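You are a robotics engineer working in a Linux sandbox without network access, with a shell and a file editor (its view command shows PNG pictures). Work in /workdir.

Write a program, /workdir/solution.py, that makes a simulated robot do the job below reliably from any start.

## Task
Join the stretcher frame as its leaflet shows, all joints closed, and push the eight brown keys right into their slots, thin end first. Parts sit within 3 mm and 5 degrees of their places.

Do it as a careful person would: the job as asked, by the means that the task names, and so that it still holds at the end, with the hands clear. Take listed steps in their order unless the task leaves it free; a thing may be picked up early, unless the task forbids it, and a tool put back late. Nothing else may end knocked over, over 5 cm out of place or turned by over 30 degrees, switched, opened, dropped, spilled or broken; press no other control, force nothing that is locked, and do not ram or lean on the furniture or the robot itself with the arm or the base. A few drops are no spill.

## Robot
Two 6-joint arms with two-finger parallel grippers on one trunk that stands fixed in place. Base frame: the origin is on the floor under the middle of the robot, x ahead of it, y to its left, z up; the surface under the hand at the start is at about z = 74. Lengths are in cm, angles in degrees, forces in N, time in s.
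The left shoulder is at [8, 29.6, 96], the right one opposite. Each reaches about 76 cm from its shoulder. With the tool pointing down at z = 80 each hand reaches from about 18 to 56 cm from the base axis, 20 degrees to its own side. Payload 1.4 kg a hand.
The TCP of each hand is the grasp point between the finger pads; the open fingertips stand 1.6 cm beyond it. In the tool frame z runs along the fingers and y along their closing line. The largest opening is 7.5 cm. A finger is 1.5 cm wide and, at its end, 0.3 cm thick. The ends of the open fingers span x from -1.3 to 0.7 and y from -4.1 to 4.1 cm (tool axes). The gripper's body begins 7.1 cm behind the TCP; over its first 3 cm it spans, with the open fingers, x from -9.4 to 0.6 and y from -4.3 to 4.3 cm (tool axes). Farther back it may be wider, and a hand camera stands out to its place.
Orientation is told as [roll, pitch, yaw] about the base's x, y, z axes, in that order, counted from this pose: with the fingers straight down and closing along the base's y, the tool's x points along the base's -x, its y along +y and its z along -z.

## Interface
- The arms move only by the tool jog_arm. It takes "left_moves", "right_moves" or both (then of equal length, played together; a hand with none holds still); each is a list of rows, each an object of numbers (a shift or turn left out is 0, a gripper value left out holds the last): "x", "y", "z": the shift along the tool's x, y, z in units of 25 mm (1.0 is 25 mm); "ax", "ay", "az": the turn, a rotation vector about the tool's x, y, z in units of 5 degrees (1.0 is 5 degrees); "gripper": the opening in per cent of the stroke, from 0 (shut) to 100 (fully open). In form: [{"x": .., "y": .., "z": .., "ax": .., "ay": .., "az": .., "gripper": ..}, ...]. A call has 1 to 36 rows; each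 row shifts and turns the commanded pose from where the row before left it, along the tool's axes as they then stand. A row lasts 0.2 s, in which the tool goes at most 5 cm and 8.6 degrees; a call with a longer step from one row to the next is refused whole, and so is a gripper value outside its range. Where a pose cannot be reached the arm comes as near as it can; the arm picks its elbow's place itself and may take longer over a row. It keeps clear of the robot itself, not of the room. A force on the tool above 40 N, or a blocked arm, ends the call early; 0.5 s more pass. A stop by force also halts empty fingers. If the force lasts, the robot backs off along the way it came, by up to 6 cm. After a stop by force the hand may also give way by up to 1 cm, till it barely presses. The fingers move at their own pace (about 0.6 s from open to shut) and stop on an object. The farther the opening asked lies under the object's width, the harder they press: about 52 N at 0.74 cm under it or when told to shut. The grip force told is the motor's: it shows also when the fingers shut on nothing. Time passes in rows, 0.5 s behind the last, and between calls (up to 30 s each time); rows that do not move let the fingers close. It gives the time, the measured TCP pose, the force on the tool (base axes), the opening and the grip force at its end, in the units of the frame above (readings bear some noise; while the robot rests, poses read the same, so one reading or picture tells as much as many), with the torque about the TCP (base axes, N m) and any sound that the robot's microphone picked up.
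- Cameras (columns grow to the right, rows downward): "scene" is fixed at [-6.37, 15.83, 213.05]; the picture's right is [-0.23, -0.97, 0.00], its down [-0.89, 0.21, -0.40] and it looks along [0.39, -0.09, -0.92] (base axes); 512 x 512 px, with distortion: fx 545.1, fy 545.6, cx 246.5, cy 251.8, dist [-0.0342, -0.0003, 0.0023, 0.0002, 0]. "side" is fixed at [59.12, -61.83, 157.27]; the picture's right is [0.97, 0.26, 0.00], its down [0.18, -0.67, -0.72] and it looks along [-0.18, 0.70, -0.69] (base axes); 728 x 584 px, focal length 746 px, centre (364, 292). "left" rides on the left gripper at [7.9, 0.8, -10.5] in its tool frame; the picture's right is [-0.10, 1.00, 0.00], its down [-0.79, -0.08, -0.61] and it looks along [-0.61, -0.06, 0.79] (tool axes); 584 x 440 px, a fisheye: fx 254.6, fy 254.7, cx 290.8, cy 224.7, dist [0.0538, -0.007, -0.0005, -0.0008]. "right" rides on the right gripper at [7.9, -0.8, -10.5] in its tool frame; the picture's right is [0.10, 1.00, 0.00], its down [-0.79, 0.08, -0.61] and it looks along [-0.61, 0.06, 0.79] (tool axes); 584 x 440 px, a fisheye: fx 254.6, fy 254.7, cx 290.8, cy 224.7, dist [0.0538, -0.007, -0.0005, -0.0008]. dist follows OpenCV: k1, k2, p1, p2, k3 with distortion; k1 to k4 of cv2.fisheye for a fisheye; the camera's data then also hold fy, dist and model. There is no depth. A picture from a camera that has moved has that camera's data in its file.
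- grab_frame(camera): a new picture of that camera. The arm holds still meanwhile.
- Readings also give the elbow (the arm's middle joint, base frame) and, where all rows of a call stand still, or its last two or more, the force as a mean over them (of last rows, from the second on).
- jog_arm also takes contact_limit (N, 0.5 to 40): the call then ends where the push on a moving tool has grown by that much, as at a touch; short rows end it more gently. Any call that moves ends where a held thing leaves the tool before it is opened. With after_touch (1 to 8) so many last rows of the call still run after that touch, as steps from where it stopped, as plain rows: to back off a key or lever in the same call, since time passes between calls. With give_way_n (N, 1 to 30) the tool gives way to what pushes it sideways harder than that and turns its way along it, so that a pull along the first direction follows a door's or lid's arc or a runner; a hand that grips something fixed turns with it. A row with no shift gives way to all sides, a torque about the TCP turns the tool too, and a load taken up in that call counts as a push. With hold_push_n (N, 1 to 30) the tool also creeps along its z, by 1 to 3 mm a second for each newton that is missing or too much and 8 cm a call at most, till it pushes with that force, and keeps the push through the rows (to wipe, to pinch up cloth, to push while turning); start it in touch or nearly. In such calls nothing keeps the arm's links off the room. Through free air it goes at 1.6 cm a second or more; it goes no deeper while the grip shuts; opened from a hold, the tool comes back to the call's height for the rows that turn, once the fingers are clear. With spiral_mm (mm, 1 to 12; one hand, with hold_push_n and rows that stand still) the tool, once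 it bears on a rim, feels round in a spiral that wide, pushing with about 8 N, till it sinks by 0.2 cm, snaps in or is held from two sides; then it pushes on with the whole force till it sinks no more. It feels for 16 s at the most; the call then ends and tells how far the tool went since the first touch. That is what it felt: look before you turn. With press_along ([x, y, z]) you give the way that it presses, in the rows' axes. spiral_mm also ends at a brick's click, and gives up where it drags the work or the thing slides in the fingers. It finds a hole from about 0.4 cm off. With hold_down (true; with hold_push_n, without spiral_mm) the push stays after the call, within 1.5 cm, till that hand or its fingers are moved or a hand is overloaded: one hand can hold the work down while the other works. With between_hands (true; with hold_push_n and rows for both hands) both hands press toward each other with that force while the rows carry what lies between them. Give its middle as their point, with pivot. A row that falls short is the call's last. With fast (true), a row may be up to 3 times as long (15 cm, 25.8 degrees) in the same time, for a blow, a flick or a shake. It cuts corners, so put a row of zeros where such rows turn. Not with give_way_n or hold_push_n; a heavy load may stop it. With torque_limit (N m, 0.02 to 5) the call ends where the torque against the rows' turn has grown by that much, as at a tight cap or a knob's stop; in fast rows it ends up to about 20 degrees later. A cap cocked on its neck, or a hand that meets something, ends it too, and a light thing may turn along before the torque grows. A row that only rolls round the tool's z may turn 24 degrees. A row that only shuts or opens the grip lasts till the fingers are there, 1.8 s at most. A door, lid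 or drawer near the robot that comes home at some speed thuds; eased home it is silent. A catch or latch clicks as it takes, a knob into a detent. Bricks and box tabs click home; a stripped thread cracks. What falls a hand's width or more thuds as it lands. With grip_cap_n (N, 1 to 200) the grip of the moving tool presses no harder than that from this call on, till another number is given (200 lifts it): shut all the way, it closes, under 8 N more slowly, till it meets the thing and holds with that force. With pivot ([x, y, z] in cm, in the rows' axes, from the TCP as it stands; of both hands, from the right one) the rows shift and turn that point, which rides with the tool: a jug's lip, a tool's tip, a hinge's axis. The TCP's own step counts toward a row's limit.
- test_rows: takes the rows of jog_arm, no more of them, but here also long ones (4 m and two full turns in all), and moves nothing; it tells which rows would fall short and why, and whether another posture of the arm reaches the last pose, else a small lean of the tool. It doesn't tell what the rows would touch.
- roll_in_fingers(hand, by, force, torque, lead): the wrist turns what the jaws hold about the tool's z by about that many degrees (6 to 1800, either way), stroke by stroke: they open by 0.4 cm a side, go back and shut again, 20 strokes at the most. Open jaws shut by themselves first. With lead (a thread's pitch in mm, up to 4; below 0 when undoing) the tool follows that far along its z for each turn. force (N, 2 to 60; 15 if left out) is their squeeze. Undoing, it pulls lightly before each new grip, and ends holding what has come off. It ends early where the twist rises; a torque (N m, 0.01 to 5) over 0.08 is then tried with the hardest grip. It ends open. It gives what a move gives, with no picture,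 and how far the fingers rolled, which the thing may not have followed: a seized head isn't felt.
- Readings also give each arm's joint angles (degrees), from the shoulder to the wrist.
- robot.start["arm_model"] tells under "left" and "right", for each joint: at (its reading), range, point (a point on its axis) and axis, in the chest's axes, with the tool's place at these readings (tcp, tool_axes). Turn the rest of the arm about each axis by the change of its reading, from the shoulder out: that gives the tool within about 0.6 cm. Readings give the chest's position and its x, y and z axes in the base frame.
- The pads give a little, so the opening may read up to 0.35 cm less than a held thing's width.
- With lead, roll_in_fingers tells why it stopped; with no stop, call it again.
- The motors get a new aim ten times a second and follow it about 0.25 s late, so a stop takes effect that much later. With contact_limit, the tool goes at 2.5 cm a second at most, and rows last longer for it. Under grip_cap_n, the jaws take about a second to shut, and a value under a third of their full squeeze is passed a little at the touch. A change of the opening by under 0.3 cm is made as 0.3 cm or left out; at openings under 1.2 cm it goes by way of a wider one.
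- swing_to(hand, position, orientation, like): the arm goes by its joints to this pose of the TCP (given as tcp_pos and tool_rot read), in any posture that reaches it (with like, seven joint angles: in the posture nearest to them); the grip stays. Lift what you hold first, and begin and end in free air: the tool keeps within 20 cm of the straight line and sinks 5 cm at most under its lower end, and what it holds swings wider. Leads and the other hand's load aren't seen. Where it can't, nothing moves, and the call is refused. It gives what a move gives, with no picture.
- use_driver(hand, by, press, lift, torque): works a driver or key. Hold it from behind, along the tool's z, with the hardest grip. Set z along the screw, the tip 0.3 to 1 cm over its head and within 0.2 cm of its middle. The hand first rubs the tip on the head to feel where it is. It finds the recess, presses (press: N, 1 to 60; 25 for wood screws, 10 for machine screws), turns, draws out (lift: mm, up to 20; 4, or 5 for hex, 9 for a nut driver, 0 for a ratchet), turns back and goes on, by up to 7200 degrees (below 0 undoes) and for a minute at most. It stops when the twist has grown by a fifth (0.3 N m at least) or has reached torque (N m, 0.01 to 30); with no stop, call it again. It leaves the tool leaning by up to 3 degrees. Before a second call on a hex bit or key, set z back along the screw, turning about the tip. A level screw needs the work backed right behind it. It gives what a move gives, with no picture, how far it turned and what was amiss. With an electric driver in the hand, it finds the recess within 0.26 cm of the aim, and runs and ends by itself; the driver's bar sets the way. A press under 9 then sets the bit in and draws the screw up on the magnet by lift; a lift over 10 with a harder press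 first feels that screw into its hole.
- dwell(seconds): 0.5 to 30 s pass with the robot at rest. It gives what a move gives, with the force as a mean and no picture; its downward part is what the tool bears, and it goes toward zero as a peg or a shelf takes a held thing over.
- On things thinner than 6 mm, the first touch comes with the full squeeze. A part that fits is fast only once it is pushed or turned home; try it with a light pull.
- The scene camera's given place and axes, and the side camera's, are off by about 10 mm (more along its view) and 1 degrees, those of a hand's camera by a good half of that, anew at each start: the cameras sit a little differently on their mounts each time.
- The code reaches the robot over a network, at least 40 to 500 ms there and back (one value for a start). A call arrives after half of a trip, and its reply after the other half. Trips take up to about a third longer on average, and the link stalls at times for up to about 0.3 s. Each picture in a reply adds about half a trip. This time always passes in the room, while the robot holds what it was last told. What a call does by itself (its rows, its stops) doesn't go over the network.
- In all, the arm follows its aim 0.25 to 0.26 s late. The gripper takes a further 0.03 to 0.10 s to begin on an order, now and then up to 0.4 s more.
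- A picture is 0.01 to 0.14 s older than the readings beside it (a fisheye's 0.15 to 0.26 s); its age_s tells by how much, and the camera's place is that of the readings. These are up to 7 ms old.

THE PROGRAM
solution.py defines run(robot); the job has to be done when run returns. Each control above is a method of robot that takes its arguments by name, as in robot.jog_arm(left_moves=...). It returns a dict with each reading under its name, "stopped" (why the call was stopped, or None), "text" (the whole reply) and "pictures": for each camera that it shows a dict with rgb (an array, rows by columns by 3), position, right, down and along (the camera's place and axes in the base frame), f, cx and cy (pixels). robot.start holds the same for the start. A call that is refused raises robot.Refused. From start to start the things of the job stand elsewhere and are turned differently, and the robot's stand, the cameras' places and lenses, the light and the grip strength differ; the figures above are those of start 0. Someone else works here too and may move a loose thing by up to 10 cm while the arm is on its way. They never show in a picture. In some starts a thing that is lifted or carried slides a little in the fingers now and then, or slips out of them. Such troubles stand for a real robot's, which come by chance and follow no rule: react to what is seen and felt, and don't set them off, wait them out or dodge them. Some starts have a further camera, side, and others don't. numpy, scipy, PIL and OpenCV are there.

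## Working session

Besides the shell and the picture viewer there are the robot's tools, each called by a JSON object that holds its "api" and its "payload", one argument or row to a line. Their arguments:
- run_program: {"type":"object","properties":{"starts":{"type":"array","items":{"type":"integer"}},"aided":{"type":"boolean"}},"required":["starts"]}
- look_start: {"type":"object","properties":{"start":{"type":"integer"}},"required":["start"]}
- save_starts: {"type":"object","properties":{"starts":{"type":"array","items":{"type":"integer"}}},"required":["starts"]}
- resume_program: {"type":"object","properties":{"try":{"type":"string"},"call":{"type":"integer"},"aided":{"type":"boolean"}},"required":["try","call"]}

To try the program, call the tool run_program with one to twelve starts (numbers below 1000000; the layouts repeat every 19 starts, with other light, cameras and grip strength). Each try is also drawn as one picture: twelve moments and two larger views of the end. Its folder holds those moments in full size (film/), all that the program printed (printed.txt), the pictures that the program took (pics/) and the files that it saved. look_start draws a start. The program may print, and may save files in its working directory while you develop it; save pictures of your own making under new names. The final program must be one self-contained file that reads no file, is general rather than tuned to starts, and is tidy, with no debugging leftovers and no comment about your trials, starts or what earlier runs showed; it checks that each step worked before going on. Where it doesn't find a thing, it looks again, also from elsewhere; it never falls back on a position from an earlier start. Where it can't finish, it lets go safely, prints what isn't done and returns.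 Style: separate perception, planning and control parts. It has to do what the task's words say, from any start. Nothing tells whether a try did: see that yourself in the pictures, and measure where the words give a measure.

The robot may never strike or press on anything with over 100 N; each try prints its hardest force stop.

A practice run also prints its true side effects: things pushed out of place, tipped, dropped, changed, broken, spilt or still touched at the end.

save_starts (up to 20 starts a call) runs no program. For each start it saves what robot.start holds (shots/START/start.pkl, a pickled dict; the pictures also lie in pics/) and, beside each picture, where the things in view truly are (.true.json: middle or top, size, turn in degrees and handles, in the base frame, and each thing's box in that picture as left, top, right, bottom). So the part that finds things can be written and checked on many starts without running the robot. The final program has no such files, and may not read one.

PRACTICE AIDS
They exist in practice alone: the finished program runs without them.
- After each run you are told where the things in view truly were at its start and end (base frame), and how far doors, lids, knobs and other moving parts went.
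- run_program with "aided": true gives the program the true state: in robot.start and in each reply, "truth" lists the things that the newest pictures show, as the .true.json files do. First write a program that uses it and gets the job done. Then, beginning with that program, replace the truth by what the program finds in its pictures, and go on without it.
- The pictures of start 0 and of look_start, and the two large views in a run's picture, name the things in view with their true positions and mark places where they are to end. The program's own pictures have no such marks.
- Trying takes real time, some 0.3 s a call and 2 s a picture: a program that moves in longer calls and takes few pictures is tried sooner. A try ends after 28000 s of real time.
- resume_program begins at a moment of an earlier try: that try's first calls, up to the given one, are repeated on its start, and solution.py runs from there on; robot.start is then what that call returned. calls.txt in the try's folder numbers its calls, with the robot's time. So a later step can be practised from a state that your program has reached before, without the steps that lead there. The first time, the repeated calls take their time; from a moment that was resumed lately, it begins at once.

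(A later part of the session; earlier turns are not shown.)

```bash
cd /workdir; tail -40 runs/055_start96/printed.txt | cut -c1-220; ls runs/055_start96; cat /tmp/st.out | tail -20
```

```text
calls.txt
ck
film
film.png
fit
log.txt
pics
printed.txt
solution.py
110 048_start80 ok takes 21 pulls 0 sites 1 30s  
115 054_start5011 ok takes 22 pulls 0 sites 1 30s  
125 054_start85 ok takes 21 pulls 0 sites 1 31s  
140 038_start62 ok takes 21 pulls 2 sites 1 26s  
175 036_start57 ok takes 22 pulls 0 sites 1 35s  
190 048_start76 ok takes 22 pulls 0 sites 1 59s  
195 048_start83 ok takes 22 pulls 0 sites 1 51s  
207 054_start5086 ok takes 13 pulls 1 sites 1 37s {'no way to carry the part on@destination': 2} 
211 036_start51 FAIL takes 160 pulls 0 sites 1 813s  
225 038_start63 ok takes 21 pulls 0 sites 1 40s  
230 048_start74 ok takes 21 pulls 0 sites 1 61s  
240 048_start87 ok takes 21 pulls 1 sites 1 61s  
245 054_start5040 ok takes 21 pulls 2 sites 1 28s  
255 036_start53 ok takes 21 pulls 2 sites 1 33s  
270 038_start82 ok takes 23 pulls 0 sites 1 28s  
285 054_start5026 ok takes 21 pulls 0 sites 1 27s  
200 cases 1 failed, mean takes 14.595
```

```bash
cd /workdir; wc runs/055_start96/printed.txt; cat runs/055_start96/printed.txt | tail -5; grep -vE '^ +\[|^$|^      #' runs/055_start96/log.txt | tail -50 | cut -c1-240; tail -5 runs/055_start96/calls.txt | cut -c1-300; ls runs/055_start96/ck | tail -5
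```

```text
0 0 0 runs/055_start96/printed.txt
  view [ 68.69 -35.21  74.  ]
    look 208 right 0.7s r0:74/78 L1:84/122! S2:14/14 s3:49/58! b4:29/39! k7:9/25! LOST s5R
STEP 208 t=399.3 s3[ 0.28  1.93 -0.35] L1[ 0.28  5.68 -0.  ] keys 
  survey
    look 210 scene 1.1s r0:92/113 L1:83/123 S2:99/110 s3:50/58 b4:26/39 s5R:21/44
STEP 210 t=405.4 s3[ 0.28  1.93 -0.35] L1[ 0.28  5.68 -0.  ] keys 
 bring s5R[68.67 -36.25 75.60|0.0 -0.0 -90.6]
SETBACK 210 a part lies out of reach ['<genexpr>', 'right_bars', 'g', 'bring']
STEP 210 t=405.4 s3[ 0.28  1.93 -0.35] L1[ 0.28  5.68 -0.  ] keys 
  survey
    look 211 scene 0.7s r0:90/113 L1:82/123 S2:99/110 s3:49/58 b4:27/39 s5R:19/44
STEP 211 t=405.4 L1(33.1,26.1,-90)f8.0 S2(55.6,25.8,90)f8.0 s3(45.3,44.5,180)f1.6 b4(41.7,50.5,180)f0.0 s5R(68.7,-36.2,-91)f1.0
 bring s5R[68.66 -36.19 75.60|0.0 -0.0 -90.6]
SETBACK 211 a part lies out of reach ['<genexpr>', 'right_bars', 'g', 'bring']
STEP 211 t=405.4 L1(33.1,26.1,-90)f8.0 S2(55.6,25.8,90)f8.0 s3(45.3,44.5,180)f1.6 b4(41.7,50.5,180)f0.0 s5R(68.7,-36.2,-91)f1.0
  view [ 68.66 -36.19  76.97]
    look 213 right 0.4s r0:90/113! L1:82/123! S2:99/110! s3:49/58! b4:27/39! LOST s5R
  survey
    look 215 scene 1.0s r0:92/113 L1:86/123 S2:101/110 s3:47/58 b4:30/38 s5R:19/44
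STEP 215 t=434.2 L1(33.2,26.0,-90)f8.0 S2(55.6,25.7,90)f8.0 s3(45.3,44.4,180)f1.6 b4(41.7,50.4,180)f0.0 s5R(68.6,-35.1,-91)f1.0
 bring s5R[68.65 -35.14 75.60|0.0 0.0 -90.6]
SETBACK 215 a part lies out of reach ['<genexpr>', 'right_bars', 'g', 'bring']
STEP 215 t=434.2 L1(33.2,26.0,-90)f8.0 S2(55.6,25.7,90)f8.0 s3(45.3,44.4,180)f1.6 b4(41.7,50.4,180)f0.0 s5R(68.6,-35.1,-91)f1.0
  view [33.16 25.97 77.4 ]
    look 217 left 0.8s r0:120/135 L1:312/321 S2:134/141 s3:156/167 b4:88/126 s5R:1/10!
  survey
    look 219 scene 0.6s r0:92/113 L1:87/123 S2:100/110 s3:50/58 b4:30/40 s5R:20/44
STEP 219 t=452.8 L1(33.2,26.0,-90)f8.0 S2(55.7,25.6,90)f8.0 s3(45.3,44.3,180)f3.6 b4(41.7,50.4,180)f0.0 s5R(68.6,-35.0,-91)f1.0
 bring s5R[68.64 -35.03 75.60|0.0 -0.0 -90.7]
SETBACK 219 a part lies out of reach ['<genexpr>', 'right_bars', 'g', 'bring']
STEP 219 t=452.8 L1(33.2,26.0,-90)f8.0 S2(55.7,25.6,90)f8.0 s3(45.3,44.3,180)f3.6 b4(41.7,50.4,180)f0.0 s5R(68.6,-35.0,-91)f1.0
  view [41.73 50.38 76.85]
    look 221 left 0.5s r0:92/113! L1:141/173 S2:151/165 s3:152/153 b4:106/139 s5R:20/44!
  survey
    look 223 scene 0.6s r0:91/113 L1:87/123 S2:100/110 s3:49/58 b4:28/39 s5R:17/44
STEP 223 t=471.3 L1(33.2,26.0,-90)f8.0 S2(55.7,25.6,90)f8.0 s3(45.4,44.3,180)f3.7 b4(41.7,50.4,180)f0.0 s5R(68.6,-35.0,-91)f1.0
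 bring s5R[68.63 -35.01 75.60|0.0 -0.0 -90.7]
SETBACK 223 a part lies out of reach ['<genexpr>', 'right_bars', 'g', 'bring']
STEP 223 t=471.3 L1(33.2,26.0,-90)f8.0 S2(55.7,25.6,90)f8.0 s3(45.4,44.3,180)f3.7 b4(41.7,50.4,180)f0.0 s5R(68.6,-35.0,-91)f1.0
  view [ 68.63 -35.01  76.97]
    look 225 right 0.9s r0:133/168 L1:87/123! S2:101/143 s3:56/62 b4:7/15! LOST s5R
  survey
    look 227 scene 1.1s r0:92/113 L1:87/123 S2:101/110 s3:48/58 b4:29/38 LOST s5R
STEP 227 t=492.1 L1(33.2,25.9,-90)f8.0 S2(55.7,25.6,90)f8.0 s3(45.4,44.3,180)f4.7 b4(41.7,50.4,180)f0.0
  view [ 68.63 -35.01  74.  ]
    look 229 right 0.3s r0:137/141 L1:87/123! S2:101/110! s3:48/58! b4:29/38! k6:6/15! k10:1/7! LOST s5R
STEP 229 t=502.1 L1(33.2,25.9,-90)f8.0 S2(55.7,25.6,90)f8.0 s3(45.4,44.3,180)f4.7 b4(41.7,50.4,180)f0.0
  survey
    look 231 scene 1.2s r0:91/113 L1:85/123 S2:97/109 s3:50/58 b4:28/38 s5R:24/44
STEP 231 t=508.3 L1(33.2,25.9,-90)f8.0 S2(55.7,25.6,90)f8.0 s3(45.4,44.3,180)f4.7 b4(41.7,50.4,180)f0.0 s5R(68.6,-36.5,-91)f1.0
227 492.2 s grab_frame
228 502.1 s jog_arm
229 502.2 s grab_frame
230 508.3 s jog_arm
231 508.4 s grab_frame
0219.pkl
0223.pkl
0227.pkl
0229.pkl
0231.pkl
```

View /workdir/runs/055_start96/film.png

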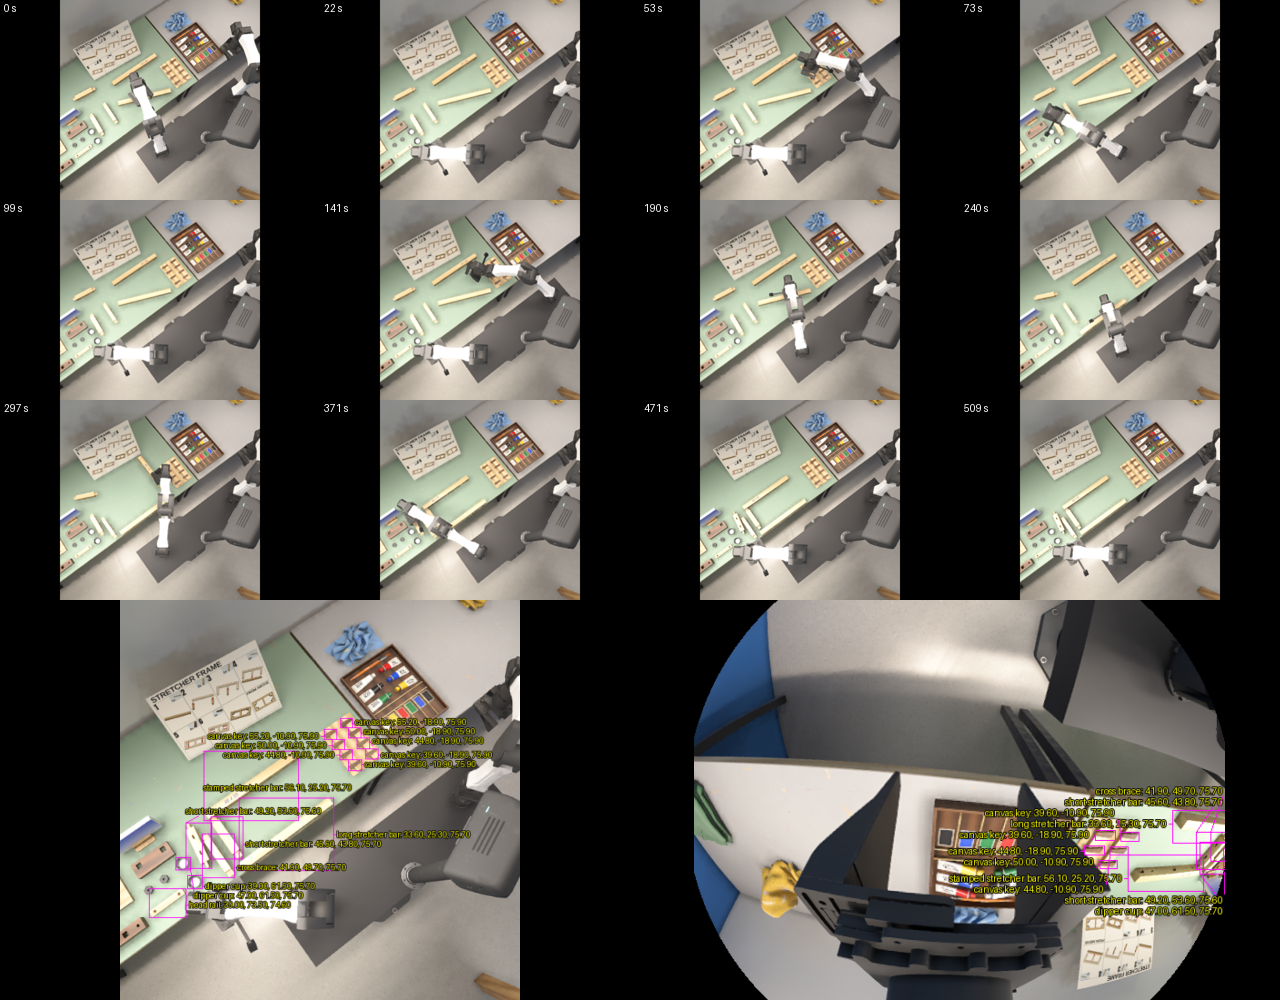

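```bash
cd /workdir; grep -vE '^ +\[|^$|^      #' runs/055_start96/log.txt | head -135 | cut -c1-200
```

```text
STEP 0 t=0.0 
  survey
    look 3 scene 2.7s r0:93/123 L1:90/96 S2:83/98 s3:45/52 s4:50/59 LOST b5 LOST k9 LOST k10 LOST k11 LOST k12 LOST k13
STEP 3 t=6.2 L1(44.9,17.8,68)f0.0 S2(67.1,11.0,89)f0.0 s3(74.1,52.7,82)f0.0 s4(49.4,57.5,176)f0.0
  view [ 47.01 -13.43  74.  ]
    look 5 right 1.5s r0:273/375 L1:57/61 S2:168/216 s3:11/15 s4:50/59! LOST b5
STEP 5 t=14.5 L1(45.0,17.3,-112)f1.0 S2(67.1,10.4,-91)f0.3 s3(74.2,51.9,82)f0.0 s4(49.5,56.9,176)f0.0
  survey
    look 7 scene 0.9s r0:91/113 L1:82/82 S2:78/83 s3:49/57 s4:51/59 LOST b5
STEP 7 t=21.5 L1(44.9,17.3,-112)f1.0 S2(67.0,10.4,-91)f0.3 s3(74.0,51.9,82)f0.0 s4(49.4,56.9,176)f0.0
  view [ 46.86 -14.04  74.  ]
    look 9 right 0.9s r0:192/267 L1:100/138 S2:191/201 s3:30/35 s4:51/59! LOST b5
STEP 9 t=28.6 L1(44.7,17.0,-112)f3.0 S2(66.9,10.2,-91)f0.6 s3(73.6,51.8,83)f0.0 s4(49.0,56.6,176)f0.0
  view [58. 15. 74.]
    look 12 left 0.4s r0:82/82 L1:154/187 S2:191/191 s3:30/35! s4:51/59! LOST b5
STEP 12 t=41.0 L1(44.6,16.9,-112)f2.9 S2(66.8,10.1,-91)f0.8 s3(73.6,51.7,83)f0.0 s4(49.0,56.5,176)f0.0
  view [ 46.85 -14.43  74.  ]
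    look 15 right 1.0s r0:142/255 L1:80/131 S2:25/25 s3:30/35! LOST s4 LOST b5
STEP 15 t=52.8 L1(44.7,16.9,-112)f2.9 S2(66.9,10.1,-91)f0.9 s3(73.6,51.7,83)f0.0
  view [48.99 56.52 74.  ]
    look 18 left 0.8s r0:142/255! L1:80/131! S2:25/25! s3:123/155 b5:151/184 LOST s4
STEP 18 t=63.0 L1(44.6,16.7,-112)f2.9 S2(66.8,10.0,-91)f0.9 s3(73.4,51.6,-97)f0.2 b5(48.8,56.5,176)f0.0
  survey
    look 20 scene 0.7s r0:92/113 L1:82/83 S2:83/83 s3:51/52 s5:27/53 LOST b4
STEP 20 t=67.6 L1(44.6,16.7,-112)f2.9 S2(66.8,10.0,-91)f0.9 s3(73.3,51.6,-97)f0.2 s5(48.7,56.7,176)f0.0
  view [48.99 56.52 74.  ]
    look 22 left 0.3s r0:92/113! L1:82/83! S2:83/83! s3:89/93 s5:162/166 LOST b4
STEP 22 t=72.8 L1(44.5,16.8,-112)f2.9 S2(66.7,10.1,-91)f0.9 s3(73.3,51.7,-97)f0.4 s5(48.7,56.4,177)f0.1
  view [38. 50. 74.]
    look 24 left 0.5s r0:120/141 L1:119/120 S2:83/83! s3:89/93! b4:119/121 s5:98/116 k11:7/14! k12:6/13! k13:5/13!
STEP 24 t=76.4 L1(44.5,16.8,-112)f3.1 S2(66.7,10.1,-91)f0.9 s3(73.3,51.7,-97)f0.4 b4(49.8,44.0,179)f0.0 s5(48.7,56.4,177)f0.0
  view [ 46.82 -14.1   75.87]
    look 27 right 0.5s r0:255/316 L1:87/111 S2:120/131 s3:89/93! b4:119/121! s5:98/116!
STEP 27 t=85.5 L1(44.5,16.8,-112)f4.1 S2(66.7,10.1,-91)f1.2 s3(73.4,51.7,-97)f0.4 b4(49.8,44.0,179)f0.0 s5(48.7,56.4,177)f0.0
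  view [ 46.82 -14.1   75.87]
    look 29 right 0.5s r0:184/257 L1:99/137 S2:187/194 s3:27/33 b4:119/121! s5:98/116!
STEP 29 t=89.0 L1(44.5,16.7,-112)f6.1 S2(66.7,10.0,-91)f1.5 s3(73.3,51.6,-97)f0.4 b4(49.8,44.0,179)f0.0 s5(48.7,56.4,176)f0.0
  view [ 46.79 -14.11  75.87]
    look 31 right 0.5s r0:214/238 L1:84/106 S2:91/91 s3:27/33! b4:119/121! s5:98/116!
STEP 31 t=92.6 L1(44.5,16.7,-112)f6.4 S2(66.7,10.0,-91)f1.6 s3(73.3,51.6,-97)f0.4 b4(49.8,44.0,179)f0.0 s5(48.7,56.4,176)f0.0
  view [56.59 35.75 75.7 ]
    look 34 left 0.1s r0:214/238! L1:84/106! S2:91/91! s3:85/86 b4:69/69 s5:148/180
STEP 34 t=103.7 L1(44.5,16.7,-112)f6.4 S2(66.7,10.0,-91)f1.6 s3(73.3,51.6,-97)f0.5 b4(49.8,43.9,179)f0.0 s5(48.7,56.4,-4)f0.2
  view [56.57 35.73 75.7 ]
    look 36 left 0.3s r0:214/238! L1:66/66 S2:97/97 s3:83/85 b4:170/170 s5:95/95
STEP 36 t=109.4 L1(44.5,16.7,-112)f6.5 S2(66.6,10.0,-91)f1.9 s3(73.3,51.6,-97)f0.7 b4(49.8,43.9,179)f0.0 s5(48.7,56.4,-4)f0.2
  view [56.57 35.74 75.7 ]
    look 38 left 0.3s r0:27/27 L1:256/256 S2:192/192 s3:78/79 b4:132/134 s5:63/73
STEP 38 t=114.2 L1(44.5,16.7,-112)f6.6 S2(66.7,10.0,-91)f2.1 s3(73.3,51.6,-97)f0.9 b4(49.8,44.0,178)f0.0 s5(48.7,56.4,-4)f0.3
  view [74.88 51.4  75.75] [ 0.99 -0.13  0.  ]
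    look 41 right 0.1s r0:27/27! L1:256/256! S2:192/192! s3:78/79! b4:132/134! s5:63/73!
STEP 41 t=124.5 L1(44.5,16.7,-112)f6.6 S2(66.7,10.0,-91)f2.1 s3(73.3,51.6,-97)f0.9 b4(49.8,44.0,178)f0.0 s5(48.7,56.4,-4)f0.3
  view [74.88 51.4  75.75] [ 0.99 -0.13  0.  ]
    look 44 right 0.7s r0:18/27 L1:134/194 S2:18/25 s3:27/28 b4:19/27 s5:63/73!
STEP 44 t=133.7 L1(44.5,16.7,-112)f6.9 S2(66.6,10.0,-91)f2.1 s3(73.3,51.6,-97)f1.0 b4(49.5,44.0,178)f0.0 s5(48.6,56.4,-4)f0.3
  view [74.84 51.41 75.75] [ 0.99 -0.13  0.  ]
    look 46 right 0.3s r0:107/107 L1:34/34 S2:181/181 s3:27/28! b4:19/27! s5:63/73!
STEP 46 t=140.6 L1(44.5,16.7,-112)f6.9 S2(66.6,10.0,-91)f2.3 s3(73.3,51.6,-97)f1.0 b4(49.5,44.0,179)f0.0 s5(48.6,56.5,-4)f0.3
  view [48.73 58.04 75.76] [0.06 1.   0.  ]
    look 49 left 0.7s r0:107/107! L1:34/34! S2:181/181! s3:102/130 b4:50/52 s5:152/199
STEP 49 t=153.2 L1(44.5,16.7,-112)f6.9 S2(66.6,10.0,-91)f2.3 s3(73.3,51.6,-97)f1.2 b4(49.7,44.0,179)f0.0 s5(48.6,56.5,-4)f0.1
  view [48.73 58.05 75.76] [0.06 1.   0.  ]
    look 51 left 0.2s r0:107/107! L1:11/11 S2:35/37 s3:102/130! b4:86/87 s5:142/153
STEP 51 t=157.4 L1(44.5,16.7,-112)f6.9 S2(66.6,10.0,-91)f2.4 s3(73.3,51.6,-97)f1.2 b4(49.7,44.0,179)f0.0 s5(48.6,56.5,176)f0.1
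  view [48.52 54.87 75.76] [-0.06 -1.   -0.  ]
    look 53 left 0.5s r0:107/107! L1:11/11! S2:35/37! s3:135/136 b4:149/155 s5:157/219
STEP 53 t=162.2 L1(44.5,16.7,-112)f6.9 S2(66.7,10.0,-91)f2.4 s3(73.3,51.7,-97)f1.4 b4(49.8,44.0,179)f0.0 s5(48.6,56.5,-4)f0.1
  survey
    look 55 scene 0.2s r0:93/113 L1:81/82 S2:80/83 s3:50/51 b4:46/47 s5:48/53
STEP 55 t=167.4 L1(44.4,16.7,-112)f6.9 S2(66.6,10.0,-91)f2.4 s3(73.2,51.7,-97)f1.4 b4(49.7,44.0,179)f0.0 s5(48.6,56.5,-4)f0.1
 bring L1[44.44 16.73 75.70|-0.0 0.0 -111.9]
  take L1[44.44 16.73 75.70|-0.0 0.0 -111.9] left hold(at0.1 flip0 p0 sk0)
    look 57 left 0.3s r0:36/36 L1:161/161 S2:160/161 s3:50/51! b4:46/47! s5:48/53!
    look 60 left 0.3s r0:38/40 L1:155/155 S2:133/133 s3:50/51! b4:46/47! s5:48/53!
    look 68 left 0.2s r0:50/56 L1:103/103 S2:96/96 s3:50/51! b4:46/47! s5:48/53! k12:9/16
      held L1 [44.33 16.81 76.25|-0.1 0.5 -112.0] grip [0.13 -0.01 0.67|-179.9 -0.4 179.7]
    look 70 left 0.5s r0:50/56! L1:75/102 S2:96/105 s3:50/51! b4:46/47! s5:48/53! k12:9/16!
      held L1 [32.83 25.74 77.01|-0.2 0.2 -90.5] grip [0.13 -0.01 0.64|-179.8 -0.9 179.7]
  lay left [33.10 26.00 75.70|0.0 0.0 -90.0]
    look 76 left 0.3s r0:50/56! L1:107/157 S2:122/135 s3:50/51! b4:46/47! s5:48/53! k12:9/16!
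STEP 76 t=201.0 L1(33.3,26.1,-90)f6.9 S2(66.7,10.0,-91)f3.3 s3(73.3,51.7,-97)f1.4 b4(49.7,44.0,179)f0.0 s5(48.6,56.5,-4)f0.1
 bring s3[73.27 51.67 75.70|0.0 0.0 -97.3]
  pull s3[73.27 51.67 75.70|0.0 0.0 -97.3] left hold(at8.4 flip0 p0 sk46) c6.9
    look 78 left 0.2s r0:50/56! L1:107/157! S2:122/135! s3:181/186 b4:42/49 s5:48/53! k12:9/16!
    look 82 left 0.3s r0:50/56! L1:107/157! S2:122/135! s3:178/186 b4:23/34 s5:48/53! k12:9/16!
    look 90 left 0.2s r0:50/56! L1:107/157! S2:122/135! s3:189/189 b4:128/129 s5:48/53! k12:9/16!
STEP 90 t=222.0 L1(33.4,26.2,-90)f6.9 S2(66.8,10.1,-91)f3.3 s3(71.5,51.7,-114)f1.6 b4(49.9,44.1,178)f0.0 s5(48.8,56.5,-4)f0.1
 bring L1[33.40 26.21 75.70|0.0 0.0 -90.0]
  take L1[33.40 26.21 75.70|0.0 0.0 -90.0] left hold(at0.1 flip0 p0 sk0)
    look 92 left 0.5s r0:50/56! L1:117/162 S2:132/137 s3:189/189! b4:128/129! s5:48/53! k12:9/16!
    look 98 left 0.8s r0:50/56! L1:78/105 S2:105/109 s3:189/189! b4:128/129! s5:48/53! k12:9/16!
      held L1 [33.30 26.29 76.45|-0.4 0.8 -89.7] grip [0.05 -0.02 0.61|180.0 -1.1 179.9]
    look 100 left 0.2s r0:50/56! L1:80/105 S2:106/112 s3:189/189! b4:128/129! s5:48/53! k12:9/16!
      held L1 [33.14 26.12 77.19|0.0 -0.1 -89.8] grip [0.05 -0.02 0.62|-180.0 -1.0 179.9]
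  lay left [33.10 26.00 75.70|0.0 0.0 -90.0]
    look 106 left 0.5s r0:50/56! L1:117/160 S2:126/132 s3:189/189! b4:128/129! s5:48/53! k12:9/16!
STEP 106 t=243.6 L1(33.1,26.0,-90)f6.9 S2(66.8,10.1,-91)f4.1 s3(71.5,51.7,-114)f1.6 b4(49.9,44.1,178)f0.0 s5(48.8,56.5,-4)f0.1
 bring S2[66.77 10.08 75.70|0.0 0.0 -91.0]
 bring b4[49.86 44.06 75.70|0.0 0.0 178.5]
  take b4[49.86 44.06 75.70|0.0 0.0 178.5] left hold(at-0.1 flip1 p0 sk0)
    look 108 left 0.3s r0:50/56! L1:117/160! S2:91/96 b4:176/177 s5:212/224 k12:9/16!
    look 116 left 0.5s r0:50/56! L1:117/160! S2:72/91 b4:124/130 s5:216/222 k12:9/16!
      held b4 [49.83 44.10 76.14|0.3 -0.9 178.4] grip [0.05 -0.01 0.58|-180.0 0.8 0.1]
    look 118 left 0.3s r0:50/56! L1:125/130 S2:84/89 b4:122/128 s5:127/131 k12:9/16!
      held b4 [41.55 50.35 76.90|0.1 -0.4 179.8] grip [0.05 -0.02 0.62|-179.9 0.8 0.1]
  lay left [41.50 50.53 75.70|0.0 0.0 180.0]
    look 125 left 0.2s r0:7/7 L1:130/137 S2:86/89 b4:177/177 s5:97/102 k12:9/16!
STEP 125 t=269.3 L1(33.1,26.2,-90)f6.9 S2(66.8,10.1,-91)f4.9 s3(71.5,51.6,-114)f1.6 b4(41.6,50.7,180)f0.0 s5(48.8,56.5,-4)f0.5
 bring S2[66.76 10.07 75.70|0.0 0.0 -91.0]
  take S2[66.76 10.07 75.70|0.0 0.0 -91.0] left hold(at-2.9 flip0 p35 sk21)
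    look 127 left 0.2s r0:46/50 L1:72/75 S2:136/138 b4:177/177! s5:97/102! k12:9/16!
    look 130 left 0.2s r0:22/29 L1:74/76 S2:115/121 b4:177/177! s5:97/102! k7:1/6! k12:9/16!
    look 136 left 0.2s r0:17/18 L1:45/45 S2:93/101 b4:177/177! s5:97/102! k7:1/6! k12:9/16!
      held S2 [66.48 10.18 76.28|15.0 0.3 -91.0] grip [-2.26 -0.13 3.21|174.9 -35.1 179.8]
    look 138 left 0.3s r0:119/126 L1:45/45! S2:81/88 s3:39/41 b4:177/177! s5:97/102!
      held S2 [52.49 1.49 85.77|-0.2 -0.0 -0.4] grip [-2.28 -0.13 3.22|174.8 -35.1 179.8]
  lay left [52.70 1.47 75.70|0.0 0.0 -0.0]
    look 144 left 0.2s r0:225/252 L1:45/45! S2:119/123 s3:38/41 b4:177/177! s5:97/102! k10:19/32
STEP 144 t=300.5 L1(33.1,26.2,-90)f6.9 S2(52.9,1.7,-0)f4.9 s3(71.5,51.6,-114)f1.6 b4(41.6,50.6,180)f0.0 s5(48.8,56.5,-4)f0.5
 bring S2[52.90 1.68 75.70|-0.0 -0.0 -0.4]
  take S2[52.90 1.68 75.70|-0.0 -0.0 -0.4] left hold(at-4.4 flip0 p12 sk0)
    look 146 left 0.5s r0:316/333 L1:45/45! S2:156/157 s3:36/36 b4:177/177! s5:97/102! k8:9/18! k9:16/29
    look 149 left 0.2s r0:322/334 L1:45/45! S2:152/152 s3:35/35 b4:177/177! s5:97/102!
    look 157 left 0.3s r0:289/312 L1:45/45! S2:102/102 s3:26/26 b4:177/177! s5:97/102!
      held S2 [52.99 1.64 76.25|0.0 -0.1 -0.4] grip [-4.62 -0.01 1.37|-179.9 -12.0 -179.9]
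    look 159 left 0.5s r0:289/312! L1:151/191 S2:101/102 s3:26/26! b4:177/177! s5:97/102!
      held S2 [56.02 25.63 77.22|-1.4 0.4 89.7] grip [-4.62 -0.01 1.38|-179.8 -12.0 -180.0]
  lay left [55.50 26.00 75.70|0.0 0.0 90.0]
    look 166 left 0.5s r0:289/312! L1:162/209 S2:156/156 s3:26/26! b4:177/177! s5:97/102!
STEP 166 t=329.2 L1(33.1,26.2,-90)f8.0 S2(55.6,26.1,90)f4.9 s3(71.5,51.6,-114)f1.6 b4(41.6,50.6,180)f0.0 s5(48.8,56.5,-4)f0.5
 bring s3[71.51 51.59 75.70|0.0 0.0 -114.3]
  take s3[71.51 51.59 75.70|0.0 0.0 -114.3] left hold(at4.9 flip1 p-35 sk21)
    look 168 left 0.5s r0:289/312! L1:162/209! S2:110/110 s3:146/152 b4:20/20 s5:78/102
    look 172 left 0.4s r0:289/312! L1:162/209! S2:111/111 s3:151/157 b4:20/20 s5:77/102
    look 179 left 0.4s r0:289/312! L1:162/209! S2:42/42 s3:110/128 b4:20/20! s5:46/72
```

```bash
cd /workdir; grep -vE '^ +\[|^$|^      #' runs/055_start96/log.txt | sed -n 136,175p | cut -c1-200; ls runs/055_start96/fit | tail -40 | tr '\n' ' '; cat dev/m.py | head -30; cat dev/ck.py
```

```text
      held s3 [72.29 51.55 76.18|20.8 -0.3 -114.3] grip [-3.54 0.06 5.01|178.7 35.9 -0.6]
    look 181 left 1.0s r0:63/67 L1:203/203 S2:171/175 s3:78/123 b4:171/175 s5:123/127 k7:6/11! k12:7/12
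      held s3 [43.63 44.46 84.84|0.9 -1.6 -180.0] grip [-3.52 0.03 4.61|179.1 35.3 -0.6] misfit [ 0.11  3.42 -0.13] off 0.09 S [55.51 25.98 75.70|-0.0 -0.0 90.2]
  lay left [44.35 44.50 75.70|0.0 0.0 -179.9]
    look 188 left 0.6s r0:51/55 L1:254/255 S2:200/205 s3:83/83 b4:140/157 s5:81/96 k7:2/11! k13:2/7!
STEP 188 t=363.9 s3[ 0.25  1.81 -0.43] L1[ 0.28  5.62 -0.09] keys 
 bring s5[48.78 56.51 75.70|0.0 -0.0 -3.7]
  take s5[48.78 56.51 75.70|0.0 -0.0 -3.7] left hold(at0.1 flip0 p0 sk15)
    look 190 left 0.3s r0:51/55! L1:254/255! S2:139/154 s3:215/216 b4:194/201 s5:212/219 k7:2/11! k13:2/7!
    look 198 left 0.3s r0:51/55! L1:254/255! S2:84/90 s3:173/177 b4:206/211 s5:126/149 k7:2/11! k13:2/7!
      held s5 [48.35 56.49 76.30|16.1 1.3 -3.6] grip [0.21 -0.03 0.75|-178.8 -0.7 179.9]
SETBACK 199 stopped in row 7 (left hand): the held thing left the tool; the commanded pose is now the measured one ['<genexpr>', 'join', 'stage', 'g', 'bring', 'carry', 'move', 'play', 'send']
STEP 200 t=381.6 s3[ 0.27  1.91 -0.37] L1[ 0.28  5.66 -0.03] keys 
  view [47.63 53.88 74.  ]
    look 202 left 0.5s r0:51/55! L1:93/127 S2:54/60 s3:138/138 b4:144/148 k7:2/11! k13:2/7! LOST s5
STEP 202 t=384.7 s3[ 0.28  1.93 -0.35] L1[ 0.28  5.68 -0.  ] keys 
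  survey
    look 204 scene 1.0s r0:92/113 L1:84/122 S2:99/110 s3:49/58 b4:29/39 s5R:17/44
STEP 204 t=388.6 s3[ 0.28  1.93 -0.35] L1[ 0.28  5.68 -0.  ] keys 
  view [ 68.69 -35.21  76.97]
    look 206 right 0.4s r0:108/109 L1:84/122! S2:99/110! s3:49/58! b4:29/39! LOST s5R
STEP 206 t=395.8 s3[ 0.28  1.93 -0.35] L1[ 0.28  5.68 -0.  ] keys 
  view [ 68.69 -35.21  74.  ]
    look 208 right 0.7s r0:74/78 L1:84/122! S2:14/14 s3:49/58! b4:29/39! k7:9/25! LOST s5R
STEP 208 t=399.3 s3[ 0.28  1.93 -0.35] L1[ 0.28  5.68 -0.  ] keys 
  survey
    look 210 scene 1.1s r0:92/113 L1:83/123 S2:99/110 s3:50/58 b4:26/39 s5R:21/44
STEP 210 t=405.4 s3[ 0.28  1.93 -0.35] L1[ 0.28  5.68 -0.  ] keys 
 bring s5R[68.67 -36.25 75.60|0.0 -0.0 -90.6]
SETBACK 210 a part lies out of reach ['<genexpr>', 'right_bars', 'g', 'bring']
STEP 210 t=405.4 s3[ 0.28  1.93 -0.35] L1[ 0.28  5.68 -0.  ] keys 
  survey
    look 211 scene 0.7s r0:90/113 L1:82/123 S2:99/110 s3:49/58 b4:27/39 s5R:19/44
STEP 211 t=405.4 L1(33.1,26.1,-90)f8.0 S2(55.6,25.8,90)f8.0 s3(45.3,44.5,180)f1.6 b4(41.7,50.5,180)f0.0 s5R(68.7,-36.2,-91)f1.0
 bring s5R[68.66 -36.19 75.60|0.0 -0.0 -90.6]
SETBACK 211 a part lies out of reach ['<genexpr>', 'right_bars', 'g', 'bring']
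STEP 211 t=405.4 L1(33.1,26.1,-90)f8.0 S2(55.6,25.8,90)f8.0 s3(45.3,44.5,180)f1.6 b4(41.7,50.5,180)f0.0 s5R(68.7,-36.2,-91)f1.0
  view [ 68.66 -36.19  76.97]
    look 213 right 0.4s r0:90/113! L1:82/123! S2:99/110! s3:49/58! b4:27/39! LOST s5R
  survey
098_left.jpg 100_left.jpg 106_left.jpg 108_left.jpg 116_left.jpg 118_left.jpg 125_left.jpg 127_left.jpg 130_left.jpg 136_left.jpg 138_left.jpg 144_left.jpg 146_left.jpg 149_left.jpg 157_left.jpg 159_left.jpg 166_left.jpg 168_left.jpg 172_left.jpg 179_left.jpg 181_left.jpg 188_left.jpg 190_left.jpg 198_left.jpg 202_left.jpg 204_scene.jpg 206_right.jpg 208_right.jpg 210_scene.jpg 211_scene.jpg 213_right.jpg 215_scene.jpg 217_left.jpg 219_scene.jpg 221_left.jpg 223_scene.jpg 225_right.jpg 227_scene.jpg 229_right.jpg 231_scene.jpg import sys,glob,cv2,numpy as np
# m.py run cols scale n1 n2 ... [crop=x0,y0,x1,y1] -> pics/m.png (fit pictures)
run=glob.glob('/workdir/runs/'+sys.argv[1])[0];cols=int(sys.argv[2]);sc=float(sys.argv[3]);ims=[];crop=None
args=sys.argv[4:]
if args[-1].startswith('crop='): crop=list(map(int,args.pop()[5:].split(',')))
for n in args:
    im=cv2.imread(glob.glob(f'{run}/fit/{int(n):03d}_*')[0])
    if crop: im=im[2*crop[1]:2*crop[3],2*crop[0]:2*crop[2]]
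    im=cv2.resize(im,None,fx=sc,fy=sc,interpolation=cv2.INTER_AREA if sc<1 else cv2.INTER_CUBIC);cv2.putText(im,n,(5,20),0,.7,(0,255,255),2);ims.append(im)
H=max(i.shape[0] for i in ims);W=max(i.shape[1] for i in ims)
ims=[cv2.copyMakeBorder(i,0,H-i.shape[0],0,W-i.shape[1],0) for i in ims]
while len(ims)%cols: ims.append(np.zeros_like(ims[0]))
cv2.imwrite('/workdir/pics/m.png',np.vstack([np.hstack(ims[i:i+cols]) for i in range(0,len(ims),cols)]))
exec(open('/workdir/dev/lib.py').read())
from PIL import Image
R_LONG,R_SHORT,R_BRACE=ROLLED.values()
class U(pickle.Unpickler):
    def persistent_load(s,p): return None if p[0]=='robot' else globals()[p[1]]
def ck(run,n): return U(open(f'/workdir/runs/{run}/ck/{n:04d}.pkl','rb')).load()[1]
def picture(run,n):
    num=lambda f:int(os.path.basename(f).split('_')[0]);k=sorted(map(num,glob.glob(f'/workdir/runs/{run}/fit/*'))).index(n);f=sorted((f for f in glob.glob(f'/workdir/runs/{run}/pics/*.png') if num(f)),key=num)[k];p=json.load(open(f[:-3]+'json'));p['rgb']=np.array(Image.open(f).convert('RGB'));return p,f.split('_')[-1][:-4]
def PP(x,y,z,a,b,c): return pose((x,y,z),Rotation.from_euler('xyz',(a,b,c),degrees=True).as_matrix())
def pp(p):
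    e=Rotation.from_matrix(p[:3,:3]).as_euler('xyz',degrees=True);return f'[{p[0,3]:.2f} {p[1,3]:.2f} {p[2,3]:.2f}|{e[0]:.1f} {e[1]:.1f} {e[2]:.1f}]'
```

```bash
cd /workdir; python3 dev/m.py 055_start96 2 0.6 198 202 204 221
```

```text
(no output)
```

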